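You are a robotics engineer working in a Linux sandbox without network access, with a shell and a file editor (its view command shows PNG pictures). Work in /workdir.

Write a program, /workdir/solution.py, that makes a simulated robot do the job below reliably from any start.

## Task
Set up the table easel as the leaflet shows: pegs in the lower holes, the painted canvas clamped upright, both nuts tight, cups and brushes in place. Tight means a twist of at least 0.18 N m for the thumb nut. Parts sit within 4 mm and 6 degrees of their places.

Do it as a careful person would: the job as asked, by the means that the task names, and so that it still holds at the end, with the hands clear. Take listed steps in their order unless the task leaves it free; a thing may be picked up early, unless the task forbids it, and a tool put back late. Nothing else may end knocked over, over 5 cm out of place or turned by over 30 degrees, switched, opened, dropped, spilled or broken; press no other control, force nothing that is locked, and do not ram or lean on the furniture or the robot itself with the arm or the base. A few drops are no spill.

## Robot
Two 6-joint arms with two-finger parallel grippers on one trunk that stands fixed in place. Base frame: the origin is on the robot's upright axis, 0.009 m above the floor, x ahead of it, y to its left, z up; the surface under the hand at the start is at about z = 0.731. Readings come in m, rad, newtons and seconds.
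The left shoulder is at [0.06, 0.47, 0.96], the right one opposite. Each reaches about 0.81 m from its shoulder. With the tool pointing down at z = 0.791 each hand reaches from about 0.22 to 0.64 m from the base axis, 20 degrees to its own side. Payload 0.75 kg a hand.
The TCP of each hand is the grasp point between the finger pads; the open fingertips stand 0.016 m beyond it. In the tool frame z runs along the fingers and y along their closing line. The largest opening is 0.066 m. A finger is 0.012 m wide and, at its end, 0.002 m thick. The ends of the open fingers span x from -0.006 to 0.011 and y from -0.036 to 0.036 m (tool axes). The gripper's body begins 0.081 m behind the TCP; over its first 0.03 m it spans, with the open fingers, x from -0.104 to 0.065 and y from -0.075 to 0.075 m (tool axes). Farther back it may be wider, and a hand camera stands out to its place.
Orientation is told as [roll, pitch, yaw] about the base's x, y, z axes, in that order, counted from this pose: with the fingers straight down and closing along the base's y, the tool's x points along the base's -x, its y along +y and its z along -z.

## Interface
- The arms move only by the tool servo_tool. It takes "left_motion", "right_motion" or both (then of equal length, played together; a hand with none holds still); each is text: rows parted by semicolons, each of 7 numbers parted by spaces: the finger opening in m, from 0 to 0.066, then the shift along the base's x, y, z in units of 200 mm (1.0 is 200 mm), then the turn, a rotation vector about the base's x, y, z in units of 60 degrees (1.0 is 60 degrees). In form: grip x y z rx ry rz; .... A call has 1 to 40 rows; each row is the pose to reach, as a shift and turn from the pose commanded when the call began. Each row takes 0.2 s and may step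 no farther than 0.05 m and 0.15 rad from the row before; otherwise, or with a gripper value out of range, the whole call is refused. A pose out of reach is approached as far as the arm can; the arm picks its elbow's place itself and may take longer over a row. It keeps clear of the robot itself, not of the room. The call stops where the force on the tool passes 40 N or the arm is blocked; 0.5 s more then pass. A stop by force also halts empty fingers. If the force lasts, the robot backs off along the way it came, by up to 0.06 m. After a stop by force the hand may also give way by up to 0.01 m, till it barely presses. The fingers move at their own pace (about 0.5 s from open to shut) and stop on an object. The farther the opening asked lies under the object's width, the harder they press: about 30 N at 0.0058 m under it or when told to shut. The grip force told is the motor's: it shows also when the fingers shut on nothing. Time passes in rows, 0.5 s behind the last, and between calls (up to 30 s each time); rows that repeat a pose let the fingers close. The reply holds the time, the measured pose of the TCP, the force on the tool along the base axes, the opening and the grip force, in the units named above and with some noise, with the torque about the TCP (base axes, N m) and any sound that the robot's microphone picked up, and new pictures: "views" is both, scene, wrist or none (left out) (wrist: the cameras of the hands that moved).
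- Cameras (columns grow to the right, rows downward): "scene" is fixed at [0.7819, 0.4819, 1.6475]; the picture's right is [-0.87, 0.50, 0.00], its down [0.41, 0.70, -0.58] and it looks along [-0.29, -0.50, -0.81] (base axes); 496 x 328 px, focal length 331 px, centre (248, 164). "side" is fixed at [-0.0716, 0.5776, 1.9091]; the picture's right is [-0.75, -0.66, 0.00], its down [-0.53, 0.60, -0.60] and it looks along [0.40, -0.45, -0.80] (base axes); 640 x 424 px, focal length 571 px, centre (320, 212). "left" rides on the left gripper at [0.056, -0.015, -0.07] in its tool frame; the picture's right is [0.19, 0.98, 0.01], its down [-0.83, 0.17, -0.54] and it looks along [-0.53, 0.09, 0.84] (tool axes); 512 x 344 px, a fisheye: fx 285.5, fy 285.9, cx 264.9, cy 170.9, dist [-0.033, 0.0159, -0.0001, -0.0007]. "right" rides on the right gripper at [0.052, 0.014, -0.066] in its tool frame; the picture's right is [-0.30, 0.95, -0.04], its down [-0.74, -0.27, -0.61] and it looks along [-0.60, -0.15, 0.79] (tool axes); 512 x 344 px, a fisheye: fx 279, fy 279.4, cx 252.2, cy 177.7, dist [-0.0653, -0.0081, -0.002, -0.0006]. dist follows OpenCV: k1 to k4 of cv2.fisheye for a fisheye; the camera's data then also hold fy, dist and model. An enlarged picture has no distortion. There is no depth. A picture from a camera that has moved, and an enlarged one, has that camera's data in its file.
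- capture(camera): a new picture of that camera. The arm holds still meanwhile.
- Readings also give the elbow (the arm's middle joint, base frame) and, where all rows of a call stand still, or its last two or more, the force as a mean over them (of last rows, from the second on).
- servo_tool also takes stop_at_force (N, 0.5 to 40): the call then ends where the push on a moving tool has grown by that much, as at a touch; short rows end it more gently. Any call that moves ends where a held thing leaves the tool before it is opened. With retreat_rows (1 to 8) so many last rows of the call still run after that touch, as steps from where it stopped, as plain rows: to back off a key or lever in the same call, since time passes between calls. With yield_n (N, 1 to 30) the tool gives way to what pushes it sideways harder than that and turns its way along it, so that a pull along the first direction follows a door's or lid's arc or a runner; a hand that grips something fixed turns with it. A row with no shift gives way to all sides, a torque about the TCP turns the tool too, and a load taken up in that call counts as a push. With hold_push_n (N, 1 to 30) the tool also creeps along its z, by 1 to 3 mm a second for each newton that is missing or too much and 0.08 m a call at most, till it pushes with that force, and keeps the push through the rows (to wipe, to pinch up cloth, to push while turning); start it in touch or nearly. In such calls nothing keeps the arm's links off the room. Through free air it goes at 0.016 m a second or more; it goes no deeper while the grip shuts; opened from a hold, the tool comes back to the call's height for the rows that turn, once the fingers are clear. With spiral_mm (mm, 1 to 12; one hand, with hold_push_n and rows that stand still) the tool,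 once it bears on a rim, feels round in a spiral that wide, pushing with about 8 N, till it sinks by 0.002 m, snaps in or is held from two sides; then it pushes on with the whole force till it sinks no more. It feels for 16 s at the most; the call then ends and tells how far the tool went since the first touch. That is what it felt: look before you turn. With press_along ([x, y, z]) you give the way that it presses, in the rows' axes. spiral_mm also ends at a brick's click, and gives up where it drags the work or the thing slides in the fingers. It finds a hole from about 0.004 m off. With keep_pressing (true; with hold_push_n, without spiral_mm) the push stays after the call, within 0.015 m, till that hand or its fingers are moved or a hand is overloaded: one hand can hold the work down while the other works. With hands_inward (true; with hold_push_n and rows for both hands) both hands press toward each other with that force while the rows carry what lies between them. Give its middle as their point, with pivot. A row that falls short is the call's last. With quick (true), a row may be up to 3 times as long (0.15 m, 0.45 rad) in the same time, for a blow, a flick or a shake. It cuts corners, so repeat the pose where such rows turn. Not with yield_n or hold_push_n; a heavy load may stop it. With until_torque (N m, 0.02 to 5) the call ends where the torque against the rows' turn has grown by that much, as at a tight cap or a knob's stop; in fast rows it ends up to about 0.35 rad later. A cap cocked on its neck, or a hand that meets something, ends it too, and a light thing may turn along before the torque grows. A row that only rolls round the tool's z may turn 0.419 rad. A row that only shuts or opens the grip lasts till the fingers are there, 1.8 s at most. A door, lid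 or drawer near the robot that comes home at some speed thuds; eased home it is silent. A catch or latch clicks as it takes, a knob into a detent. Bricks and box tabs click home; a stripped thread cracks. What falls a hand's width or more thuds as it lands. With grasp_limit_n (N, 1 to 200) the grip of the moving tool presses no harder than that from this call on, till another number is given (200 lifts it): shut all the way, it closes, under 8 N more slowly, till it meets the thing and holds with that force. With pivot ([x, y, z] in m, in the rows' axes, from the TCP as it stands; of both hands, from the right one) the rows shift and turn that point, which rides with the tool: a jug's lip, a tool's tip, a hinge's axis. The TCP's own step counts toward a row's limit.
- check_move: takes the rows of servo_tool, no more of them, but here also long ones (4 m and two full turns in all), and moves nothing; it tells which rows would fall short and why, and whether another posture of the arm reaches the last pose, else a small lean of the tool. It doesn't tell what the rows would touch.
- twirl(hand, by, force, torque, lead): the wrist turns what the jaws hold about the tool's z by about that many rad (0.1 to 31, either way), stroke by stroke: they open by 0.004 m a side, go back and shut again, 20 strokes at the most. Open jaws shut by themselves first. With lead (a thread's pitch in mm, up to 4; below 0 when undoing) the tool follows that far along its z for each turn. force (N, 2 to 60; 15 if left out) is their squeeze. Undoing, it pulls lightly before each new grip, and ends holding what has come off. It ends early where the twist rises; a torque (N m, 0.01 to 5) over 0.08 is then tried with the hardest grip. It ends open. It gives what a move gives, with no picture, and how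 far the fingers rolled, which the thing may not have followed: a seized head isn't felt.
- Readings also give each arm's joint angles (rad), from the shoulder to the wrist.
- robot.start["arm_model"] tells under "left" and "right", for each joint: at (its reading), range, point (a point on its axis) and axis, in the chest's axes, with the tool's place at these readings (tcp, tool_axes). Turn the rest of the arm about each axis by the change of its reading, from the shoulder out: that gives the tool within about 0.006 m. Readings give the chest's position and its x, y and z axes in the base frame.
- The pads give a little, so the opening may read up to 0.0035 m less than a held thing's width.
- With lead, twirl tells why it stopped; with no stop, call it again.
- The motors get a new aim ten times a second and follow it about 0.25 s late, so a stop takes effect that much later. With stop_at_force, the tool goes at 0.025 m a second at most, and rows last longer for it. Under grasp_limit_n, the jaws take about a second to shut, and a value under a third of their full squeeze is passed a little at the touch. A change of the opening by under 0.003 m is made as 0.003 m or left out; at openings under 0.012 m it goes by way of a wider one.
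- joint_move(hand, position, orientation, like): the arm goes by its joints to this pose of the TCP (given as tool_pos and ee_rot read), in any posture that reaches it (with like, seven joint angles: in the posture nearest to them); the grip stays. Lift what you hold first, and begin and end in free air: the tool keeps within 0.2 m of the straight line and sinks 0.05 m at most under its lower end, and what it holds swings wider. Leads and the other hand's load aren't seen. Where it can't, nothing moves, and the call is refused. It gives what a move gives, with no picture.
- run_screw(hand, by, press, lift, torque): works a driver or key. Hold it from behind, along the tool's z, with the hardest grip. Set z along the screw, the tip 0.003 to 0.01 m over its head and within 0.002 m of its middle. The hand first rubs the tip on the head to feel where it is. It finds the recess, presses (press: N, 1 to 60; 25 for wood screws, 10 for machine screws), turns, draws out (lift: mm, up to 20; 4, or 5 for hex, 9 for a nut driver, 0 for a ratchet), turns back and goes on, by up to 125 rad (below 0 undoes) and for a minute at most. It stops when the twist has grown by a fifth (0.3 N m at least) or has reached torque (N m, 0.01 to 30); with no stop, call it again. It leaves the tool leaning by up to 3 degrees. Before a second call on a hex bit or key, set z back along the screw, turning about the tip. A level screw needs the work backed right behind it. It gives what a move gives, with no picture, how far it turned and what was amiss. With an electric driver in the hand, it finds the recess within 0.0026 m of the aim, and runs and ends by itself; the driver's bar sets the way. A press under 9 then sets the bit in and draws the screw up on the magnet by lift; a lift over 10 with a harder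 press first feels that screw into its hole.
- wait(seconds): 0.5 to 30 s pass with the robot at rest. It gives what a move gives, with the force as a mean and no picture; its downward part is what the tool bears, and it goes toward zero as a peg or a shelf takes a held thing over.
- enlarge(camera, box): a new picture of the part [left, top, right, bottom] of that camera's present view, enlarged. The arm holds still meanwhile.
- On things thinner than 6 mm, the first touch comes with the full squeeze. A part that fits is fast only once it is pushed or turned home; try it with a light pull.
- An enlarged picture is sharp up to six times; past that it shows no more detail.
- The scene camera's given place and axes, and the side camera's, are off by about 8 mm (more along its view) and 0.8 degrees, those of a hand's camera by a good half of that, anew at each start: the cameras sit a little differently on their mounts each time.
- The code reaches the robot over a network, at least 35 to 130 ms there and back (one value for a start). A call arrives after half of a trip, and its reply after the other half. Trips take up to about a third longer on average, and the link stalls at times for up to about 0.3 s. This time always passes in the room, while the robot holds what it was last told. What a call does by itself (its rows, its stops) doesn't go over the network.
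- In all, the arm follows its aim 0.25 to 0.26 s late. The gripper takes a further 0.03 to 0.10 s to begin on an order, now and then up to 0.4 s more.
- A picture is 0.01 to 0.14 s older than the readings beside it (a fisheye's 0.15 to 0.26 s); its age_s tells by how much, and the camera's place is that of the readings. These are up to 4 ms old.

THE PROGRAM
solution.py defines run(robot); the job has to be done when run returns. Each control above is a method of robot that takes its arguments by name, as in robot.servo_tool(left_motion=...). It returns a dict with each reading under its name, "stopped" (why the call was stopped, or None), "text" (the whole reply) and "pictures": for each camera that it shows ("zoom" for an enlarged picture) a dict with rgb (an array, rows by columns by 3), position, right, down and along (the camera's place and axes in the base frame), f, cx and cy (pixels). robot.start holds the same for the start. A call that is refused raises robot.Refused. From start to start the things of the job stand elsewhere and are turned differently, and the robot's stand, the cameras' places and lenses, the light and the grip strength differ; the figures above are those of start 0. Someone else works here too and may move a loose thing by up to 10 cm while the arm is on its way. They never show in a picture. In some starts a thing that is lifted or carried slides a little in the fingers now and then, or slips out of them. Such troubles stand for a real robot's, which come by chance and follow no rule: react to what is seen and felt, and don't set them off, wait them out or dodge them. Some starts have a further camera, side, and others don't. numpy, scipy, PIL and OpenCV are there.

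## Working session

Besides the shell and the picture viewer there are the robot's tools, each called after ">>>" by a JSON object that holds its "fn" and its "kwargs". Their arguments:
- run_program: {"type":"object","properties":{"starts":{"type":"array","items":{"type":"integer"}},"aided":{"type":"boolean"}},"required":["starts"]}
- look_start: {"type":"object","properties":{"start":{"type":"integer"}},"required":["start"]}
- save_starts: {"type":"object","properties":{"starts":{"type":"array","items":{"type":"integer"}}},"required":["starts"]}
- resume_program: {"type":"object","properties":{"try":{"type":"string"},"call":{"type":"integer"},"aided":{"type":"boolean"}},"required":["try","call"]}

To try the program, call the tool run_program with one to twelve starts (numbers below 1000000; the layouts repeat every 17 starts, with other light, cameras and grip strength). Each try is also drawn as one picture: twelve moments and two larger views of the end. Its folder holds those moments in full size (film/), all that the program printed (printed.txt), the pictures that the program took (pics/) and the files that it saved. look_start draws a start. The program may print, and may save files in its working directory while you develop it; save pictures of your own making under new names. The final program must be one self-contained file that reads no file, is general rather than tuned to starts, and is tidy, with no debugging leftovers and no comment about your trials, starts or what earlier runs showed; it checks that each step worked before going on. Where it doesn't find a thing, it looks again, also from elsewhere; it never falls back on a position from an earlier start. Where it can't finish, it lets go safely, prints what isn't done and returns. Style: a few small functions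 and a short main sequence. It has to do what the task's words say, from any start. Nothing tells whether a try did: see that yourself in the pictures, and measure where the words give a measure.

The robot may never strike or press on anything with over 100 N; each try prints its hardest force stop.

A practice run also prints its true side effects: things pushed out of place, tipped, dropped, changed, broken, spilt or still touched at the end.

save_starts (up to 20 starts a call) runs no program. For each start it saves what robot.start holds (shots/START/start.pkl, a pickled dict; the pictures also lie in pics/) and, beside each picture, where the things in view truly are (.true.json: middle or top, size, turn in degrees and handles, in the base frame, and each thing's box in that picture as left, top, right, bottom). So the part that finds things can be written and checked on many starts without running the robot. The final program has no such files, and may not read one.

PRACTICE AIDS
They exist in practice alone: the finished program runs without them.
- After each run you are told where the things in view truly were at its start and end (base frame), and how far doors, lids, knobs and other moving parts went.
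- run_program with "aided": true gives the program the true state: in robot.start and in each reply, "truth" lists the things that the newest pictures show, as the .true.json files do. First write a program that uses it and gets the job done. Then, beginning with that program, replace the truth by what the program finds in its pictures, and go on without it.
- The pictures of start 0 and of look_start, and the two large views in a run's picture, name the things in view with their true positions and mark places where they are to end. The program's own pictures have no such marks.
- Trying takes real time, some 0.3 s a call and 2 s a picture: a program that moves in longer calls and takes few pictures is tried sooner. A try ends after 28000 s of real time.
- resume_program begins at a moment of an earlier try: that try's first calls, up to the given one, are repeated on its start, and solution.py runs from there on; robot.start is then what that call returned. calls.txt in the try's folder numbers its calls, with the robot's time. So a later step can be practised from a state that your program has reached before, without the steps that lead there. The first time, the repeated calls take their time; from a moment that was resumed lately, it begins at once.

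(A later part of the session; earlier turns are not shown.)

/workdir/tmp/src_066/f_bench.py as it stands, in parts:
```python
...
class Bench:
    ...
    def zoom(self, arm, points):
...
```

```bash
cd /workdir && sed -n 102,286p runs/066_start108/log.txt | grep -v "register\|STATE" | cut -c1-175
```

```text
STEP 5 ledge [487 t902 cpu162]
    15 examine ledge moved [ 0.3 -0.2 -0.1 -0.3  0.2  0.1] sup 0.94 730 0.94
  plan [496 t920 cpu162] ledge 1.29 left pad [78.  0.  9.] z [-0.59  0.   -0.81] y [0. 1. 0.] seat
    15 take ledge moved [ 0.2 -0.6 -0.2 -0.  -0.1 -0. ] sup 0.93 159 0.92
  plan [511 t943 cpu163] ledge 0.26 left pad [78.  0.  9.] z [-0.59  0.   -0.81] y [0. 1. 0.] seat
    15 find_base base moved [-0.7 -0.5 -0.  -0.   0.  -0.1] sup 0.72 448 0.82
    16 update_hold ledge moved [-0.6  0.4  0.1 -0.  -0.  -0.2] sup 0.85 646 0.87
    17 line_up ledge moved [-0.1 -0.1 -1.4  0.  -0.  -0. ] sup 0.9 651 0.9
    sink [0. 0.] 0 [  0.2   0.9 171.1] -> [ 0.3 -0.5 -1.4] [-0.1  0.3  0.1] F [3. 5. 3.] w 47.4 20.9 [545 t995 cpu164]
    18 misplacement ledge moved [ 0.6 -0.7 -0.3  0.4  1.6 -0.1] sup 0.9 445 0.89
  MISPLACED ledge [-0.5 -0.7 -0.4] tilt 1.6
STEP 6 canvas [554 t1008 cpu166]
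    18 examine canvas moved [ 0.3 -0.2 -0.1  0.1 -0.   0.1] sup 0.77 383 0.82
  plan [562 t1024 cpu166] canvas 0.72 right pad [ 1.  0. 84.] z [ 0.17  0.   -0.98] y [-0. -1. -0.] seat
    18 take canvas moved [-0.2 -0.3  0.1 -0.1 -0.  -0.1] sup 0.78 124 0.79
  plan [571 t1035 cpu166] canvas 0.42 right pad [ 1.  0. 84.] z [ 0.17  0.   -0.98] y [-0. -1. -0.] seat
    18 find_base base moved [ 0.4  0.3  0.   0.  -0.   0.1] sup 0.86 383 0.93
    19 update_hold canvas moved [ 0.5 -0.7 -0.6 -0.2 -0.2  0.1] sup 0.84 219 0.83
    20 line_up canvas moved [ 0.6  0.3  0.8 -0.   0.   0. ] sup 0.69 209 0.7
    sink [0. 0.] 0 [-0.4 -0.4 10. ] -> [ 2.4 -0.9 -0.3] [-0.3 -0.4 -0.3] F [0. 1. 4.] w 11.2 20.6 [594 t1075 cpu169]
    21 misplacement canvas moved [-1.1  1.4 -1.9 -0.2 -0.3  0.1] sup 0.76 320 0.74
  MISPLACED canvas [ 1.2  1.7 -1.6] tilt 0.4
STEP 7 clamp [603 t1086 cpu170]
    21 examine clamp moved [-0.5  0.7  0.5  0.2 -0.4 -0. ] sup 0.96 634 0.96
  plan [611 t1102 cpu171] clamp 2.44 left pad [56.  0.  9.] z [-0.21  0.   -0.98] y [ 0. -1.  0.] seat
    21 take clamp moved [-0.1 -0.3 -0.7  0.4 -0.   0. ] sup 0.96 295 0.94
  plan [620 t1112 cpu171] clamp 0.82 left pad [56.  0.  9.] z [-0.21  0.   -0.98] y [ 0. -1.  0.] seat
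    21 find_base base moved [-0.   0.2  0.  -0.   0.  -0.1] sup 0.94 408 0.96
    22 update_hold clamp moved [ 0.3  0.3 -0.2  0.3 -0.1  0.2] sup 0.88 720 0.9
  TROUBLE [634 t1138 cpu173] ('the clamp hangs too low in the fingers',) ['<module>', 'run', 'install', 'put_in', 'set_down', 'line_up']
  plan [634 t1138 cpu173] clamp 0.73 left pad [55.  0.  9.] z [-0.21  0.   -0.98] y [-0. -1. -0.] seat
    22 find_base base moved [-0.1  0.2  0.  -0.   0.  -0. ] sup 0.94 331 0.94
    23 update_hold clamp moved [ 0.4  0.6 -0.5  0.1 -0.   0.1] sup 0.92 691 0.91
    24 line_up clamp moved [ 1.2 -0.1 -0.7 -0.  -0.   0. ] sup 0.95 623 0.95
    sink [0. 0.] 0 [-0.4  0.4 64.7] -> [-1.  -0.9 -0.5] [-0.4  0.3 -0.1] F [ 0. -2.  4.] w 44.5 20.5 [665 t1182 cpu174]
    25 misplacement clamp moved [ 0.4 -0.8 -0.1 -0.4 -1.6 -0.3] sup 0.89 312 0.87
  MISPLACED clamp [-0.7 -0.5 -0.2] tilt 1.6
STEP 8 head rail [674 t1195 cpu175]
    25 examine head rail moved [-0.4  0.6  0.6  0.4 -0.   0.1] sup 0.96 364 0.97
  plan [680 t1205 cpu176] head rail 1.82 left pad [-70.   0.   8.] z [ 0.41  0.   -0.91] y [0. 1. 0.] seat
    25 take head rail moved [-0.2 -0.2 -0.7 -0.2  0.1  0. ] sup 0.89 171 0.93
  plan [695 t1222 cpu176] head rail 0.21 left pad [-70.   0.   8.] z [ 0.41  0.   -0.91] y [0. 1. 0.] seat
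    25 find_base base moved [ 0.3 -0.2 -0.  -0.  -0.   0. ] sup 0.95 438 0.96
    26 update_hold head rail moved [-0.6  1.1  1.4 -0.  -0.2 -0.4] sup 0.85 367 0.86
    27 line_up head rail moved [ 0.9 -0.1 -0.4  0.   0.  -0.1] sup 0.86 367 0.88
    sink [0. 0.] 0 [-0.6 -0.1 26.5] -> [-0.7 -0.8  0.4] [-0.3  0.4  0.2] F [2. 4. 3.] w 21.1 20.8 [719 t1258 cpu178]
    28 misplacement head rail moved [-2.1 -0.8  0.9 -0.2 -1.2  0.6] sup 0.89 300 0.93
  MISPLACED head rail [-1.3  1.7  1.2] tilt 1.2
STEP 9 nut [728 t1269 cpu179]
    28 examine nut moved [0.3 0.2 0.6 0.2 0.1 2.2] sup 0.91 160 0.94
  plan [737 t1287 cpu180] nut 0.56 right pad [ 0.  0. 10.] z [ 0.1   0.   -0.99] y [-0. -1. -0.] seat
    28 take nut moved [-0.2 -0.1  0.2 -0.  -0.   0. ] sup 0.87 67 0.94
  plan [747 t1302 cpu181] nut 0.17 right pad [ 0.  0. 10.] z [ 0.1   0.   -0.99] y [-0. -1. -0.] seat
    28 find_base base moved [ 0.5 -0.4 -0.   0.  -0.   0.3] sup 0.8 480 0.89
    29 update_hold nut moved [ 1.6  0.3 -3.4  0.1 -0.6  0. ] sup 0.83 138 0.85
    30 line_up nut moved [-0.7  0.5  0.7 -0.  -0.  -0. ] sup 0.78 138 0.81
    sink [0. 0.] 0 [0.  0.2 7.3] -> [ 2.3 -1.6  5.4] [-0.6 -0.5  0. ] F [ 2. -1.  9.] w 25.6 20.3 [770 t1345 cpu182]
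    sink [1.4 0. ] 0 [1.7 0.3 7.1] -> [ 2.4 -0.9  2.8] [-0.3 -0.3 -0.1] F [ 1. -0.  5.] w 25.6 21.1 [774 t1349 cpu182]
    sink [-0.7  1.2] 0 [-0.4  1.1  8.8] -> [0.2 0.9 2.8] [-0.2 -0.4  0.1] F [ 4. -2.  2.] w 25.6 21.0 [776 t1351 cpu182]
    sink [-0.7 -1.2] 0 [-1.  -1.5  7.3] -> [ 1.3 -2.3  4.2] [-0.5 -0.6  0.1] F [ 3. -1.  9.] w 25.6 21.3 [780 t1355 cpu182]
    sink [-1.4  0. ] 0 [-1.2 -0.1  7.4] -> [ 1.1 -0.4  5.3] [-0.6 -0.6  0. ] F [ 1. -1. 12.] w 25.6 21.7 [784 t1359 cpu182]
    sink [ 0.7 -1.2] 0 [ 0.9 -1.1  7.2] -> [ 2.7 -1.9  2.8] [-0.4 -0.5  0.1] F [ 1. -1.  7.] w 25.6 20.7 [788 t1363 cpu182]
    sink [0.7 1.2] 0 [1.1 1.6 6.4] -> [ 3.7  0.4 -0.5] [-0.5 -0.5  0.2] F [ 1. -2. 10.] w 25.6 21.2 [794 t1369 cpu182]
    31 misplacement nut moved [-0.5  1.5 -0.2 -1.1  0.5  4.1] sup 0.93 139 0.96
  MISPLACED nut [ 1.3  0.9 -0.1] tilt 0.6
  touch left [-0.31 -0.67  0.67] [ 0.2 -0.3  1.4] [-2.7  1.4  0.8] [813 t1409 cpu193]
    31 come nut moved [-1.5  1.2 -0.9 -1.2 -0.1  5. ] sup 0.84 77 0.89
  helper [ 2.3  1.8 -6. ] [-3.4  2.4  0.5]
    stroke 1 right 165 (165.0, 6) 0.12  165 [ 0.4  0.6 -0.3] T 0.02 F [ 4. -2.  1.] 0.0259 [823 t1428 cpu193]
    stroke 7 right 165 (165.0, 6) 0.12  165 [ 1.1  0.5 -0.7] T 0.05 F [ 3. -2. -0.] 0.0253 [847 t1513 cpu193]
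    stroke 13 right 165 (165.0, 6) 0.12  165 [ 0.8  0.9 -0.8] T 0.05 F [ 4. -3. -0.] 0.0256 [871 t1604 cpu193]
    stroke 14 right 165 (165.0, 6) 0.12 STOP 41 [ 1.3 -0.4 -1.7] T -0.02 F [-1.  0. -2.] 0.0256 [875 t1615 cpu193]
    stroke 15 right 165 (100.5, 2) 0.12 STOP 73 [ 1.3 -0.8  0.3] T 0.08 F [ 1. -0.  3.] 0.0256 [880 t1622 cpu193]
    stroke 16 right 165 (100.5, 2) 0.5  100 [ 1.5 -0.5  1.3] T 0.09 F [ 2. -1.  1.] 0.0259 [885 t1631 cpu193]
    stroke 17 right 165 (100.5, 2) 0.5  100 [ 1.1 -1.3 -1.2] T 0.09 F [ 2. -1. -1.] 0.0259 [889 t1640 cpu194]
    stroke 18 right 165 (100.5, 2) 0.27  100 [-0.1 -0.7 -0.3] T 0.09 F [ 2. -1. -1.] 0.0262 [893 t1651 cpu194]
    stroke 19 right 165 (100.5, 2) 0.27  100 [-0.2 -0.9 -0.2] T 0.09 F [ 0.  1. -0.] 0.0262 [897 t1661 cpu194]
    stroke 20 right 165 (100.5, 2) 0.27  99 [ 1.1 -0.4 -0. ] T 0.13 F [ 0. -1. -0.] 0.0262 [901 t1673 cpu194]
    stroke 21 right 165 (100.5, 2) 0.27  99 [-0.1 -1.  -0.4] T 0.14 F [ 2. -1. -0.] 0.0262 [905 t1684 cpu194]
  helper [ 3.4  2.1 -6. ] [ 2.  -0.7 -0.1]
    31 find_base base moved [-0.3  0.7  0.  -0.   0.  -0.3] sup 0.93 447 0.95
    32 misplacement nut moved [ 1.7 -1.6 -4.6  1.2 -0.3 -6.3] sup 0.87 161 0.9
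  MISPLACED nut [-0.3  0.7 -5.5] tilt 0.4
  TROUBLE [922 t1709 cpu195] ('the nut is not tight',) ['_run_code', '<module>', 'run', 'install', 'put_in', 'tighten']
    33 misplacement nut moved [ 0.1  0.   0.1  1.  -0.3 -5. ] sup 0.89 156 0.92
  MISPLACED nut [-0.2  0.6 -5.4] tilt 0.5
  touch left [-0.39 -0.64  0.66] [-0.8 -0.4 -0.6] [-2.3  0.2  0.1] [941 t1743 cpu202]
    33 come nut moved [-0.9 -0.5 -6.2  1.1 -0.6 -5.8] sup 0.82 73 0.88
  helper [ 1.8  2.4 -4.7] [-0.9  1.3  0.8]
    stroke 1 right 165 (165.0, 6) 0.12 STOP 4 [-0.2 -0.7  0.2] T -0.1 F [-3.  2. -2.] 0.0262 [951 t1756 cpu202]
    stroke 2 right 165 (100.5, 2) 0.12  100 [-1.4  0.4 -1. ] T 0.06 F [ 5. -1. -2.] 0.025 [956 t1767 cpu202]
    stroke 3 right 165 (165.0, 6) 0.12 STOP 3 [ 0.9 -0.9  0.5] T -0.1 F [-1.  1.  1.] 0.0262 [960 t1774 cpu202]
    stroke 4 right 165 (100.5, 2) 0.12 STOP 85 [ 1.3 -0.3 -0.5] T 0.01 F [ 1. -2.  2.] 0.0256 [965 t1784 cpu202]
    stroke 5 right 165 (100.5, 2) 0.5  99 [ 0.2  0.1 -0.3] T 0.14 F [ 4. -2. -1.] 0.0262 [970 t1793 cpu202]
    stroke 6 right 165 (100.5, 2) 0.5  99 [-1.7 -0.2 -0.5] T 0.16 F [ 3. -1. -1.] 0.0259 [974 t1802 cpu202]
    stroke 7 right 165 (100.5, 2) 0.27  100 [-2.  -0.1 -0.3] T -0.01 F [ 1.  1. -1.] 0.0253 [978 t1814 cpu202]
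    stroke 8 right 165 (100.5, 2) 0.27  99 [-0.4 -1.  -0.8] T 0.21 F [ 3. -0. -0.] 0.0259 [982 t1824 cpu202]
    stroke 9 right 165 (100.5, 2) 0.27  99 [-0.4 -0.2 -0.5] T 0.27 F [ 5. -1.  1.] 0.0256 [986 t1834 cpu202]
    stroke 10 right 165 (100.5, 2) 0.27  99 [-0.5 -0.7 -0.7] T 0.23 F [ 2. -0. -1.] 0.0256 [990 t1844 cpu202]
  helper [ 2.8  3.8 -5.3] [-1.5  0.4  0.2]
    33 find_base base moved [-0.2  0.1  0.  -0.   0.  -0. ] sup 0.96 227 0.98
    34 misplacement nut moved [ 1.5  0.4 -0.2  0.7  0.6 -2.9] sup 0.87 151 0.89
  MISPLACED nut [ 0.   0.6 -6.4] tilt 0.4
  TROUBLE [1007 t1869 cpu203] ('the nut is not tight',) ['_run_code', '<module>', 'run', 'install', 'put_in', 'tighten']
    35 misplacement nut moved [-0.   0.2 -0.   1.1 -0.5 -8. ] sup 0.87 161 0.89
  MISPLACED nut [ 0.2  0.6 -6.4] tilt 0.0
  touch left [0.43 0.58 0.69] [ 0.7 -0.1 -0.1] [-2.7  2.4  0.8] [1023 t1897 cpu208]
    35 come nut moved [ 0.7 -0.8 -6.1 -0.9  0.2  5.5] sup 0.86 78 0.91
  helper [ 1.6  0.7 -2.9] [-3.3  1.8  3.8]
    stroke 1 right 165 (165.0, 6) 0.12 STOP 4 [-0.1  0.5  0. ] T -0.08 F [-2.  0. -1.] 0.0256 [1035 t1912 cpu208]
    stroke 2 right 165 (100.5, 2) 0.12 STOP 67 [-0.6 -0.5 -1.9] T -0.0 F [ 0. -0. -1.] 0.0256 [1040 t1919 cpu208]
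    stroke 3 right 165 (100.5, 2) 0.5  99 [-0.7 -0.2 -0.5] T 0.28 F [ 2. -2.  0.] 0.0256 [1045 t1928 cpu208]
    stroke 4 right 165 (100.5, 2) 0.5  99 [-1.  -0.5  0.3] T 0.25 F [-0. -0. -3.] 0.0256 [1049 t1937 cpu208]
    stroke 5 right 165 (100.5, 2) 0.27  99 [-0.1 -0.6  0.7] T 0.21 F [ 3. -2.  1.] 0.0256 [1053 t1948 cpu208]
    stroke 6 right 165 (100.5, 2) 0.27  99 [-0.7 -0.2  0.2] T 0.2 F [ 3. -2.  0.] 0.0253 [1057 t1957 cpu208]
    stroke 7 right 165 (100.5, 2) 0.27  99 [-1.6 -0.3  0.2] T 0.17 F [ 4. -2. -0.] 0.0253 [1061 t1969 cpu208]
    stroke 8 right 165 (100.5, 2) 0.27  100 [-1.9 -1.   0.1] T 0.14 F [ 0.  1. -1.] 0.0253 [1065 t1980 cpu208]
  helper [ 1.6  1.  -3. ] [0.1 1.1 0.5]
    35 find_base base moved [ 0.2  0.1  0.  -0.   0.  -0. ] sup 0.94 398 0.96
    36 misplacement nut moved [-0.5  0.3  0.6 -0.2 -0.3  1. ] sup 0.88 166 0.91
  MISPLACED nut [-0.5  0.7 -5.4] tilt 0.4
  TROUBLE [1081 t2003 cpu210] ('the nut is not tight',) ['_run_code', '<module>', 'run', 'install', 'put_in', 'tighten']
    37 misplacement nut moved [-0.7  0.1 -0.5 -0.1  0.   0.5] sup 0.88 139 0.92
  MISPLACED nut [-0.5  1.5 -5.8] tilt 0.4
  touch left [0.09 0.71 0.69] [-0.8  1.  -1.9] [-3.   1.5  0.6] [1099 t2035 cpu218]
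    37 come nut moved [-0.3 -0.8 -6.5 -1.1  0.   6.5] sup 0.85 78 0.9
  helper [ 0.2  1.3 -4.7] [-0.9  1.2  1.8]
    stroke 1 right 165 (165.0, 6) 0.12 STOP 10 [-1.8  0.8 -0.1] T -0.06 F [-1. -0. -0.] 0.0256 [1109 t2049 cpu218]
    stroke 2 right 165 (100.5, 2) 0.12 STOP 69 [-1.5 -0.4 -1.7] T 0.08 F [-1. -1.  1.] 0.0253 [1114 t2056 cpu218]
    stroke 3 right 165 (100.5, 2) 0.5  99 [-3.2 -0.2 -0.9] T 0.17 F [ 1.  1. -4.] 0.0253 [1119 t2065 cpu218]
    stroke 4 right 165 (100.5, 2) 0.5  99 [-3.6 -0.3 -0.8] T 0.15 F [ 3. -1. -0.] 0.0253 [1123 t2075 cpu218]
    stroke 5 right 165 (100.5, 2) 0.27  100 [-0.7 -0.2  0.5] T 0.1 F [ 3. -2.  1.] 0.0256 [1127 t2086 cpu218]
    stroke 6 right 165 (100.5, 2) 0.27  100 [-1.3 -0.7 -0.5] T 0.1 F [ 3. -2. -1.] 0.0256 [1131 t2095 cpu218]
    stroke 7 right 165 (100.5, 2) 0.27  100 [0.  0.2 0.1] T 0.03 F [ 3. -1.  1.] 0.0256 [1135 t2106 cpu218]
    stroke 8 right 165 (100.5, 2) 0.27  99 [-3.2  0.6 -0.8] T 0.16 F [ 2. -1. -1.] 0.0253 [1139 t2117 cpu218]
  helper [ 0.3  1.5 -5. ] [-1.5  0.   1.2]
    37 find_base base moved [-0.1 -0.  -0.  -0.   0.  -0. ] sup 0.94 451 0.96
    38 misplacement nut moved [ 0.4  0.5  0.8  0.4 -0.4 -2.8] sup 0.9 161 0.93
  MISPLACED nut [-0.3  0.9 -5.7] tilt 0.5
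  TROUBLE [1155 t2139 cpu219] ('the nut is not tight',) ['_run_code', '<module>', 'run', 'install', 'put_in', 'tighten']
    39 misplacement nut moved [-0.1 -0.1  0.5  0.  -0.1 -0.9] sup 0.89 161 0.91
  MISPLACED nut [-0.3  0.8 -5.2] tilt 0.6
  touch left [-0.24 -0.72  0.65] [-0.   1.1 -2. ] [-2.   2.6  0. ] [1174 t2173 cpu227]
    39 come nut moved [-0.3 -0.7 -6.4 -0.6 -0.1  3.2] sup 0.85 78 0.9
  helper [ 2.1  3.  -6.4] [-2.1  0.9  0.9]
    stroke 1 right 165 (165.0, 6) 0.12 STOP 13 [-0.2 -0.6 -0.6] T 0.02 F [ 0. -0.  0.] 0.0256 [1184 t2187 cpu227]
    stroke 2 right 165 (100.5, 2) 0.12 STOP 73 [-0.5 -0.5 -0.2] T -0.0 F [ 1. -1.  2.] 0.0253 [1189 t2196 cpu227]
    stroke 3 right 165 (100.5, 2) 0.5  99 [-3.3  0.5  0.6] T 0.19 F [ 4. -0. -0.] 0.025 [1194 t2204 cpu227]
    stroke 4 right 165 (100.5, 2) 0.5  99 [-3.4  0.3  0.7] T 0.15 F [ 3. -1. -2.] 0.0253 [1198 t2214 cpu227]
    stroke 5 right 165 (100.5, 2) 0.27  99 [-3.7 -0.4  0.6] T 0.13 F [ 3. -1. -2.] 0.0253 [1202 t2223 cpu227]
    stroke 6 right 165 (100.5, 2) 0.27  99 [-2.1  0.1  0.5] T 0.14 F [ 2.  1. -1.] 0.0253 [1206 t2233 cpu227]
    stroke 7 right 165 (100.5, 2) 0.27 STOP 79 [ 0.8  0.1 -0.2] T 0.04 F [ 1. -1.  1.] 0.0256 [1210 t2241 cpu227]
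  helper [ 2.1  3.2 -6.6] [-0.6 -0.1  1.5]
    39 find_base base moved [-0. -0. -0.  0. -0.  0.] sup 0.96 175 0.97
    40 misplacement nut moved [-0.5  1.  -0.8 -0.6 -0.4  2.4] sup 0.91 146 0.95
  MISPLACED nut [ 0.1  2.1 -6.2] tilt 0.5
```

```bash
cd /workdir && ls runs/066_start108/v0*.jpg | xargs -n1 basename | tr '\n' ' '
```

```text
v001_update_hold_upright.jpg v002_line_up_upright.jpg v003_misplacement_upright.jpg v004_update_hold_upright.jpg v005_line_up_upright.jpg v006_misplacement_upright.jpg v007_update_hold_crossrail.jpg v008_line_up_crossrail.jpg v009_misplacement_crossrail.jpg v010_update_hold_peg.jpg v011_line_up_peg.jpg v012_misplacement_peg.jpg v013_update_hold_peg.jpg v014_line_up_peg.jpg v015_misplacement_peg.jpg v016_update_hold_ledge.jpg v017_line_up_ledge.jpg v018_misplacement_ledge.jpg v019_update_hold_canvas.jpg v020_line_up_canvas.jpg v021_misplacement_canvas.jpg v022_update_hold_clamp.jpg v023_update_hold_clamp.jpg v024_line_up_clamp.jpg v025_misplacement_clamp.jpg v026_update_hold_headrail.jpg v027_line_up_headrail.jpg v028_misplacement_headrail.jpg v029_update_hold_nut.jpg v030_line_up_nut.jpg v031_misplacement_nut.jpg v032_misplacement_nut.jpg v033_misplacement_nut.jpg v034_misplacement_nut.jpg v035_misplacement_nut.jpg v036_misplacement_nut.jpg v037_misplacement_nut.jpg v038_misplacement_nut.jpg v039_misplacement_nut.jpg v040_misplacement_nut.jpg v041_update_hold_nut.jpg v042_line_up_nut.jpg v043_misplacement_nut.jpg v044_misplacement_nut.jpg v045_misplacement_nut.jpg v046_misplacement_nut.jpg v047_misplacement_nut.jpg v048_misplacement_nut.jpg v049_update_hold_cup.jpg v050_line_up_cup.jpg v051_misplacement_cup.jpg v052_update_hold_cup.jpg v053_line_up_cup.jpg v054_misplacement_cup.jpg v055_update_hold_yellowbrush.jpg v056_update_hold_yellowbrush.jpg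 v057_line_up_yellowbrush.jpg v058_misplacement_yellowbrush.jpg v059_update_hold_greenbrush.jpg v060_update_hold_greenbrush.jpg v061_line_up_greenbrush.jpg v062_misplacement_greenbrush.jpg v063_update_hold_bluebrush.jpg v064_line_up_bluebrush.jpg v065_misplacement_bluebrush.jpg v066_misplacement_canvas.jpg v067_misplacement_canvas.jpg v068_misplacement_canvas.jpg 
```

```bash
cd /workdir && for s in 102 103 107 110 114 116 118; do echo == $s; grep -h "helper\|touch" runs/066_start$s/log.txt | cut -c1-100; done; grep -h "sink" runs/066_start1*/log.txt | head -0; for s in 102 103 107 108 110 114 116 118; do grep -h "sink" runs/066_start$s/log.txt | head -1 | sed 's/.* w //'; done
```

```text
== 102
  touch right [-0.09  0.7   0.71] [ 0.  -0.6 -0.7] [ 0.4 -0.2  0.7] [774 t1383 cpu191]
  helper [-1.2 -0.2 -1.7] [-0.3  0.1  4.3]
  helper [-2.   1.  -1.5] [ 0.  -0.2  1.4]
  touch left [-0.32 -0.56  0.76] [0.7 0.3 0.7] [ 0.6 -0.8  1.3] [981 t1824 cpu200]
  helper [-1.4 -0.4 -2.6] [ 0.8 -0.9  4.4]
  helper [-1.4 -0.4 -1.9] [-1.6  1.4  1. ]
  touch left [0.27 0.61 0.75] [-0.4 -0.1  0.4] [-0.8 -0.4  1.4] [1161 t2229 cpu208]
  helper [-1.1 -0.5 -1.9] [0.3 0.5 4.8]
  helper [-0.9 -0.2 -1.4] [-0.4  0.9  1. ]
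  touch right [ 0.11 -0.24  0.97] [ 1.7 -1.9 -0.4] [-3.6 -1.5  0.8] [1538 t2836 cpu239]
== 103
  touch left [-0.47  0.57  0.67] [0.3 0.3 1.4] [1.1 0.2 1.1] [922 t1621 cpu263]
  helper [-2.3  0.5 -3.5] [ 0.5 -0.8  5.3]
  helper [-4.4 -0.6 -2.7] [-0.6  0.  -0.7]
  touch left [-0.36  0.53  0.77] [-1.1  1.4 -2.3] [ 0.8 -1.6  3.2] [1121 t2038 cpu273]
  helper [-2.2  1.3 -3. ] [-1.6  1.3  4.4]
  helper [-1.9  1.  -2.1] [-0.9  1.3 -0.5]
== 107
  touch right [-0.39  0.54  0.75] [ 0.3 -0.3  0.4] [0.3 0.6 1.7] [831 t1484 cpu280]
  helper [-2.4 -0.3 -3.1] [-1.3 -0.2  3.4]
  helper [-1.9 -0.3 -3.3] [0.3 0.  0.9]
  touch left [-0.18 -0.65  0.74] [ 0.6 -0.1  0.9] [ 1.1 -0.2  1.1] [1027 t1890 cpu294]
  helper [-1.2 -0.5 -2.5] [-0.1  2.5  4.2]
  helper [-0.5  0.4 -1.8] [-0.2  1.3 -0.1]
  touch left [-0.32 -0.6   0.73] [-0.1  0.8 -1.1] [ 0.4 -0.5  0.4] [1151 t2228 cpu306]
  helper [-1.3  0.6 -2.7] [ 1.3 -1.6  4.8]
  helper [-0.1  1.1 -2.4] [-1.1  0.5  1.1]
== 110
  touch left [-0.3  -0.59  0.75] [1.1 0.  1.2] [ 0.5 -0.1  1.6] [1169 t2025 cpu495]
  helper [-2.1 -0.1 -2.9] [ 0.2 -1.2  5.2]
  helper [-1.  -0.7 -1.5] [-1.1  2.9  0.1]
  touch left [-0.26 -0.62  0.74] [-1.  -0.1 -0.4] [-0.5 -0.3  2.2] [1362 t2449 cpu508]
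  helper [-2.2 -1.  -2.7] [ 0.8 -1.3  4.8]
  helper [-1.6 -1.2 -2.1] [-0.5  2.4  0.9]
== 114
  touch left [-0.36 -0.53  0.76] [-1.5  0.6 -1.7] [-0.8  1.2  1.5] [937 t1614 cpu303]
  helper [ 0.4  1.  -3.3] [-2.8  1.3  2.5]
  helper [ 1.4  1.7 -3.1] [0.  0.2 1.1]
  touch left [-0.35 -0.51  0.79] [-0.5  0.1 -1.4] [ 0.3 -0.9  0.1] [1096 t1979 cpu319]
  helper [ 0.2  1.  -3.4] [-2.4  1.5  3.8]
  helper [ 1.2  0.9 -2.9] [-1.1  0.7  0.2]
== 116
  touch left [-0.24  0.65  0.72] [-0.1 -0.2 -0.7] [0.1 0.6 0.6] [758 t1320 cpu170]
  helper [ 1.1  0.5 -2.3] [-1.5 -0.5  4.7]
  helper [ 1.7  0.2 -2.2] [-0.7 -0.3  1.6]
  touch left [0.37 0.62 0.7 ] [ 0.   1.8 -1.7] [-1.8  1.9  3.6] [918 t1685 cpu185]
  helper [ 1.4  1.  -2.5] [-1.8  1.6  9.2]
  helper [ 2.9  1.1 -1.7] [-1.3  1.2  2.7]
  touch left [ 0.13 -0.26  0.96] [ 1.9  1.6 -0. ] [-2.   2.8  0.5] [1304 t2441 cpu216]
  touch left [-0.12  0.23  0.97] [ 0.5  1.2 -1. ] [-2.7  2.7  1.4] [1326 t2483 cpu217]
== 118
  touch right [-0.38  0.6   0.71] [-0.2 -0.1  0.1] [ 0.4 -1.   1.5] [928 t1631 cpu243]
  helper [-1.3  0.5 -2.6] [-0.1  0.6  3.2]
  helper [-1.4  0.3 -3. ] [0.6 0.8 2.7]
  touch left [-0.22 -0.64  0.74] [-0.6  0.1 -0.1] [ 0.5 -1.   1.6] [1166 t2075 cpu255]
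  helper [-1.4  0.3 -2.1] [-1.6  2.1  3.7]
  helper [ 0.3  0.1 -1.9] [-0.3 -0.1  0.9]
17.0 20.9 [164 t356 cpu94]
16.8 31.6 [185 t386 cpu108]
17.0 23.8 [165 t338 cpu95]
17.0 21.4 [181 t376 cpu103]
13.2 32.7 [161 t340 cpu93]
16.7 32.1 [183 t363 cpu95]
16.7 32.5 [164 t345 cpu95]
17.0 21.8 [173 t355 cpu98]
```

View /workdir/runs/066_start108/film.png

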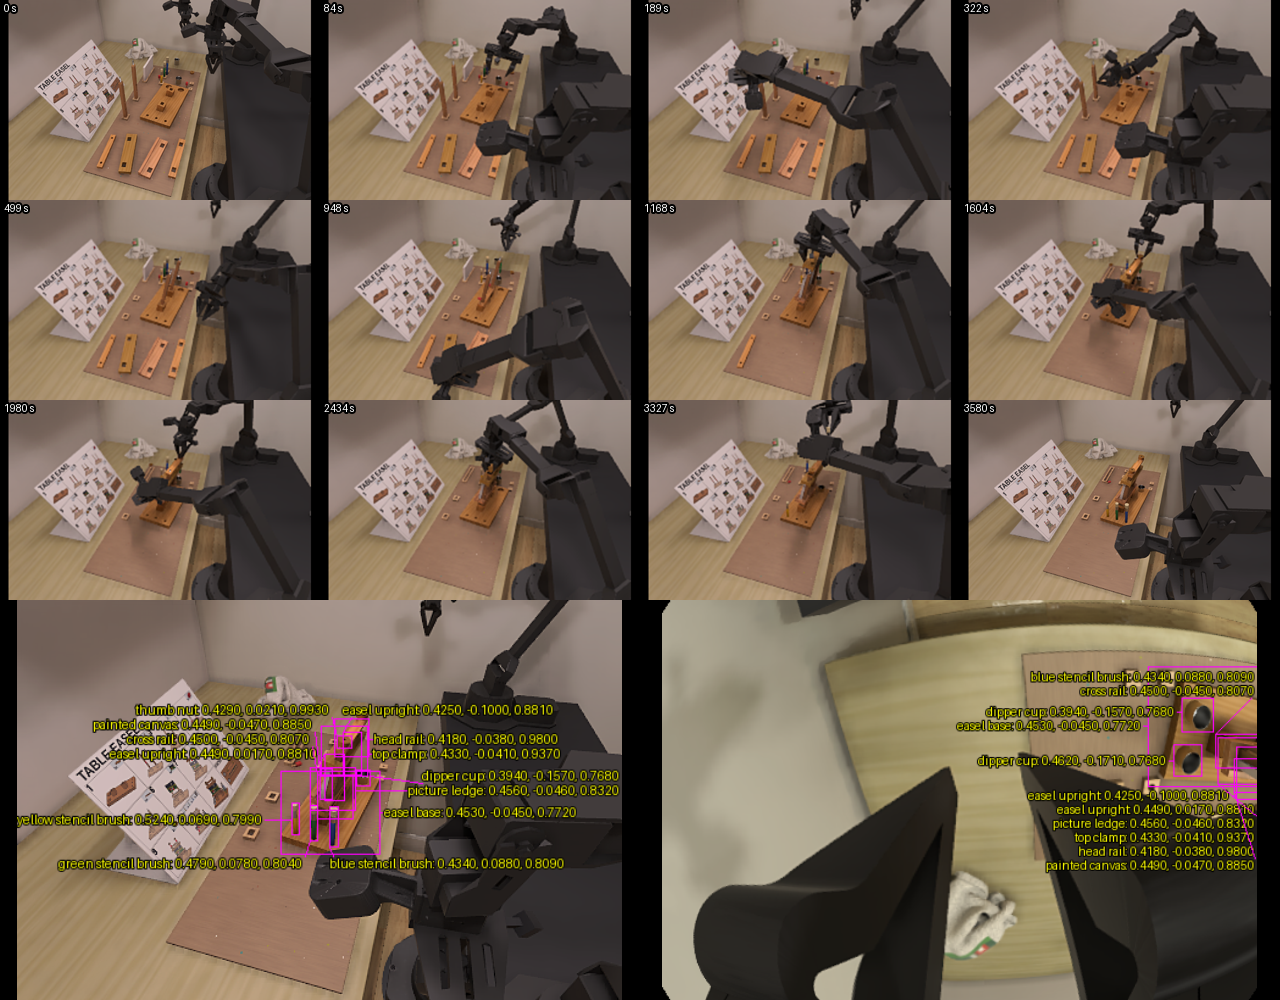

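```bash
cd /workdir && ls runs/066_start108/pics | grep -v json | wc -l; ls runs/066_start108/pics | grep -v json | sed -n '100,240p' | tr '\n' ' '; grep -n "thud\|heard" runs/066_start108/calls.txt | head; sed -n '805,822p' runs/066_start108/calls.txt | cut -c1-120
```

```text
277
1667_zoom.png 166_zoom.png 1689_zoom.png 1692_zoom.png 1695_zoom.png 1698_zoom.png 169_zoom.png 1701_zoom.png 1710_zoom.png 1716_zoom.png 1720_zoom.png 1722_right.png 1724_zoom.png 1738_zoom.png 173_zoom.png 1741_zoom.png 1744_zoom.png 1747_zoom.png 1751_zoom.png 1763_zoom.png 1766_zoom.png 1768_right.png 1772_zoom.png 1783_zoom.png 1789_zoom.png 1793_zoom.png 1795_left.png 1797_zoom.png 1822_zoom.png 1826_zoom.png 1830_zoom.png 1834_zoom.png 1838_zoom.png 1849_zoom.png 184_zoom.png 1852_zoom.png 1854_right.png 1858_zoom.png 1869_zoom.png 1876_zoom.png 1883_zoom.png 1885_left.png 1887_zoom.png 1904_zoom.png 1908_zoom.png 190_zoom.png 1913_zoom.png 1916_zoom.png 1919_zoom.png 1928_zoom.png 1935_zoom.png 1938_zoom.png 193_zoom.png 1940_right.png 1942_zoom.png 1958_zoom.png 195_right.png 1962_zoom.png 1965_zoom.png 1969_zoom.png 1972_zoom.png 1975_zoom.png 1979_zoom.png 197_zoom.png 1982_zoom.png 1985_zoom.png 1989_zoom.png 1992_zoom.png 218_zoom.png 221_zoom.png 225_zoom.png 229_zoom.png 235_zoom.png 245_zoom.png 250_zoom.png 254_zoom.png 256_left.png 258_zoom.png 287_zoom.png 290_zoom.png 293_zoom.png 297_zoom.png 301_zoom.png 310_zoom.png 316_zoom.png 319_zoom.png 321_left.png 323_zoom.png 352_zoom.png 356_zoom.png 361_zoom.png 365_zoom.png 370_zoom.png 380_zoom.png 387_zoom.png 391_zoom.png 393_right.png 395_zoom.png 410_zoom.png 415_zoom.png 419_zoom.png 422_zoom.png 425_zoom.png 430_zoom.png 433_zoom.png 452_zoom.png 457_zoom.png 460_zoom.png 483_zoom.png 487_zoom.png 490_zoom.png 499_zoom.png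 507_zoom.png 510_zoom.png 512_right.png 514_zoom.png 529_zoom.png 534_zoom.png 539_zoom.png 543_zoom.png 548_zoom.png 562_zoom.png 568_zoom.png 571_zoom.png 573_left.png 575_zoom.png 600_zoom.png 603_zoom.png 608_zoom.png 611_zoom.png 614_zoom.png 623_zoom.png 629_zoom.png 632_zoom.png 634_right.png 636_zoom.png 650_zoom.png 653_zoom.png 658_zoom.png 661_zoom.png 664_zoom.png 805 1396.9 s servo_tool
806 1398.1 s servo_tool
807 1402.8 s servo_tool
808 1404.0 s servo_tool
809 1404.8 s servo_tool
810 1405.6 s joint_move
811 1406.5 s servo_tool
812 1407.3 s joint_move
813 1409.2 s servo_tool
814 1410.0 s servo_tool
815 1413.2 s servo_tool
816 1414.3 s wait
817 1414.4 s enlarge
818 1415.8 s servo_tool
819 1416.6 s servo_tool
820 1417.4 s joint_move
821 1420.3 s servo_tool
822 1421.5 s servo_tool
```

```bash
cd /workdir && cat > tmp/sheet.py <<'E'
import sys,glob,cv2,numpy as np,os
d,lo,hi=sys.argv[1],int(sys.argv[2]),int(sys.argv[3]); H=int(sys.argv[4]) if len(sys.argv)>4 else 236
F=sorted((int(os.path.basename(f).split('_')[0]),f) for f in glob.glob(f'/workdir/runs/{d}/pics/*zoom.png'))
F=[(n,f) for n,f in F if lo<=n<=hi]
if len(sys.argv)>5: F=[(n,f) for n,f in F if str(n) in sys.argv[5:]]
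T=[]
for n,f in F:
    im=cv2.imread(f); im=cv2.resize(im,(H,H),interpolation=cv2.INTER_AREA); im=np.clip(im*(130/np.percentile(im,70)),0,255).astype(np.uint8); cv2.putText(im,str(n),(3,14),0,.5,(0,255,255)); T.append(im)
k=1420//H
while len(T)%k: T.append(np.zeros_like(T[0]))
cv2.imwrite('/workdir/tmp/m.png',np.vstack([np.hstack(T[i:i+k]) for i in range(0,len(T),k)])); print(len(F))
E
python tmp/sheet.py 066_start108 598 1010
```

```text
48
```

View /workdir/tmp/m.png

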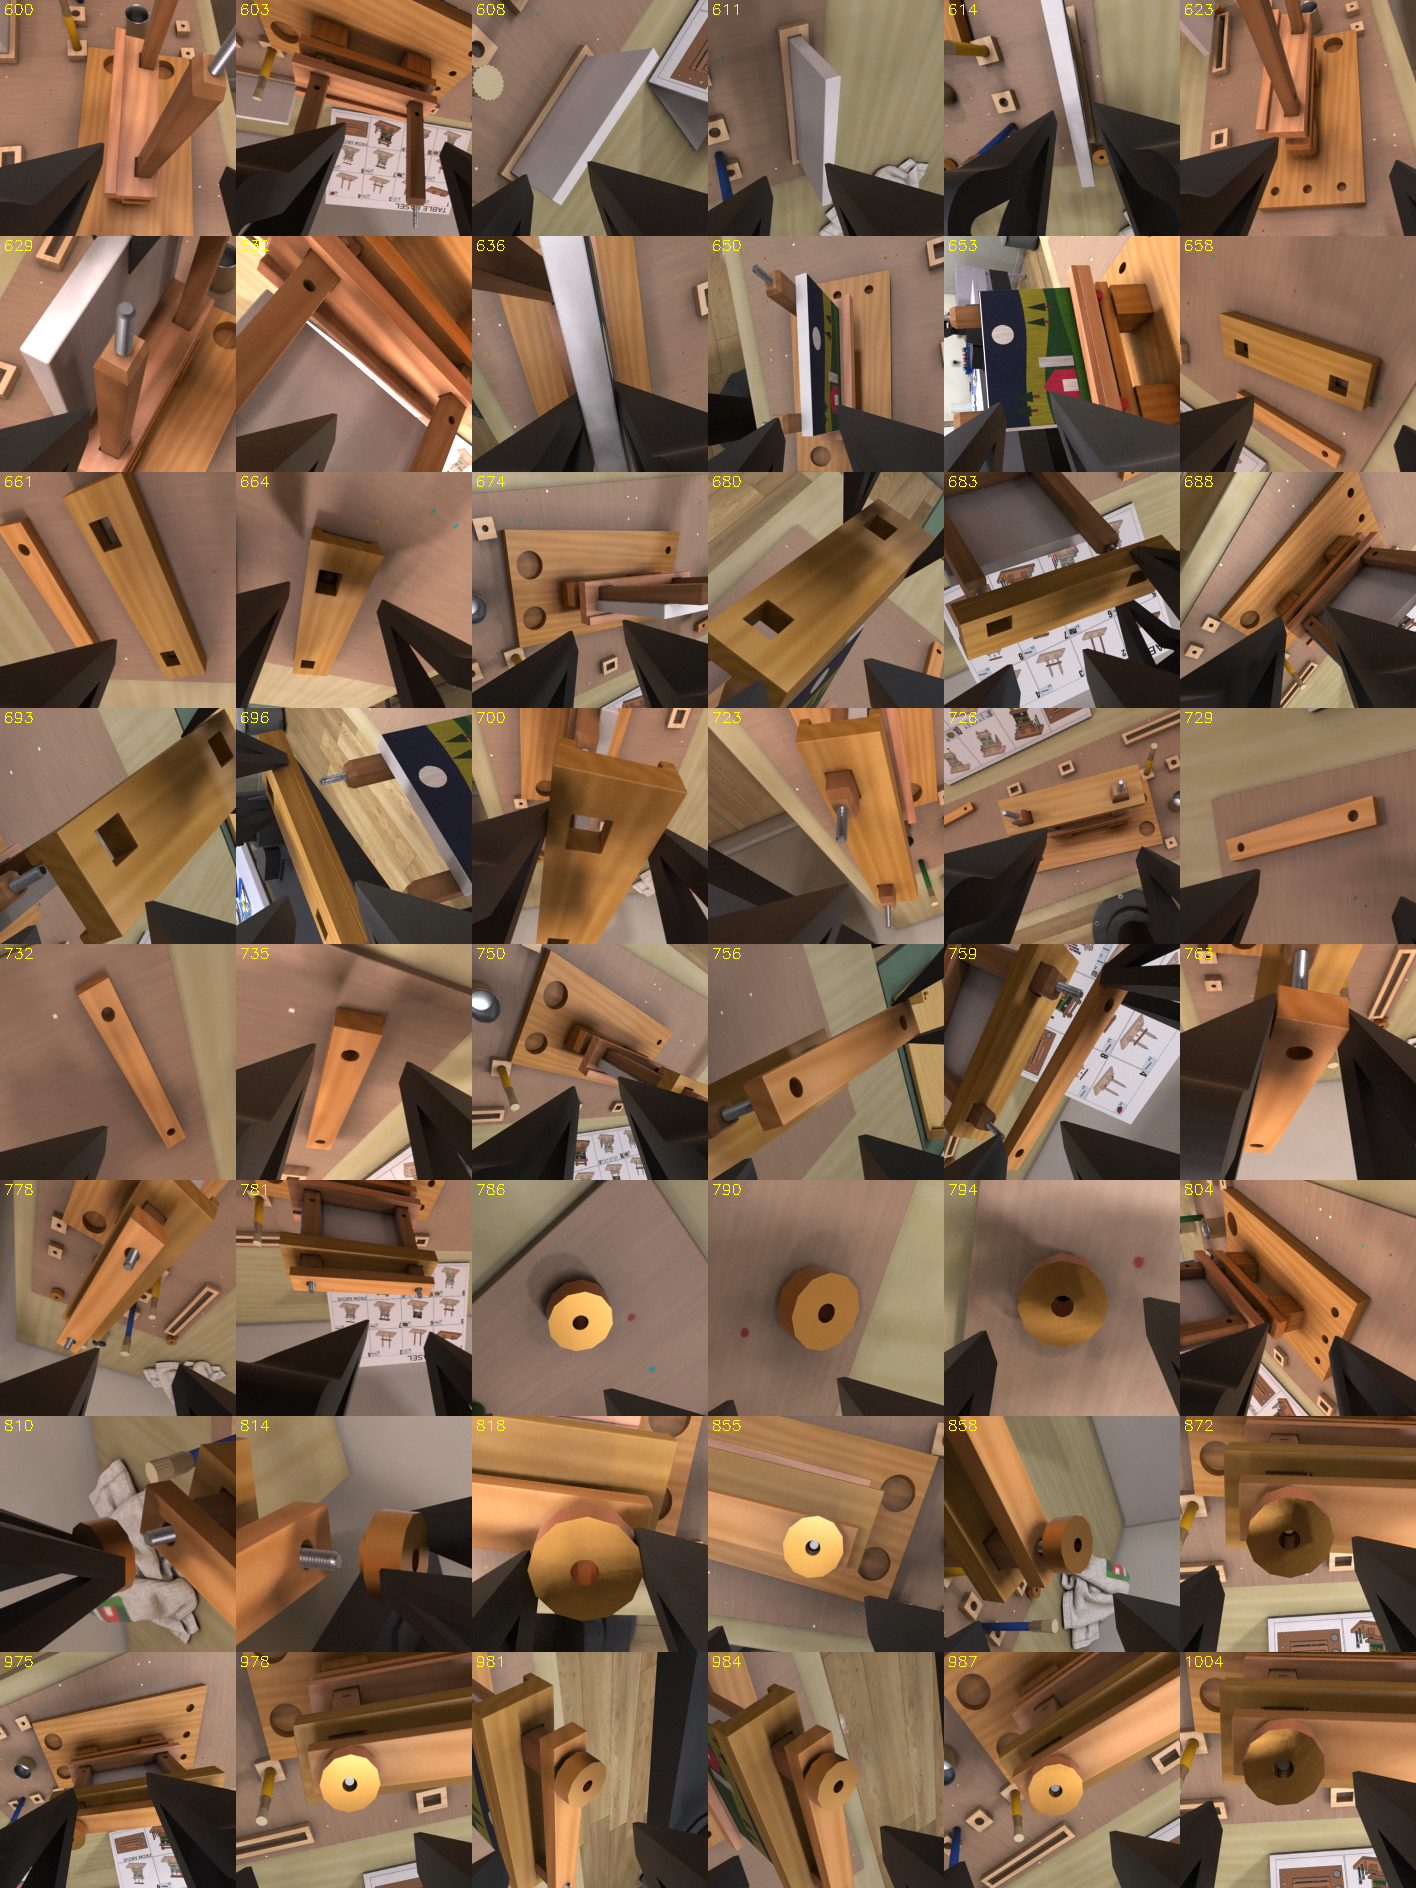

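```bash
cd /workdir && python tmp/sheet.py 066_start108 1005 1640 200
```

```text
49
```

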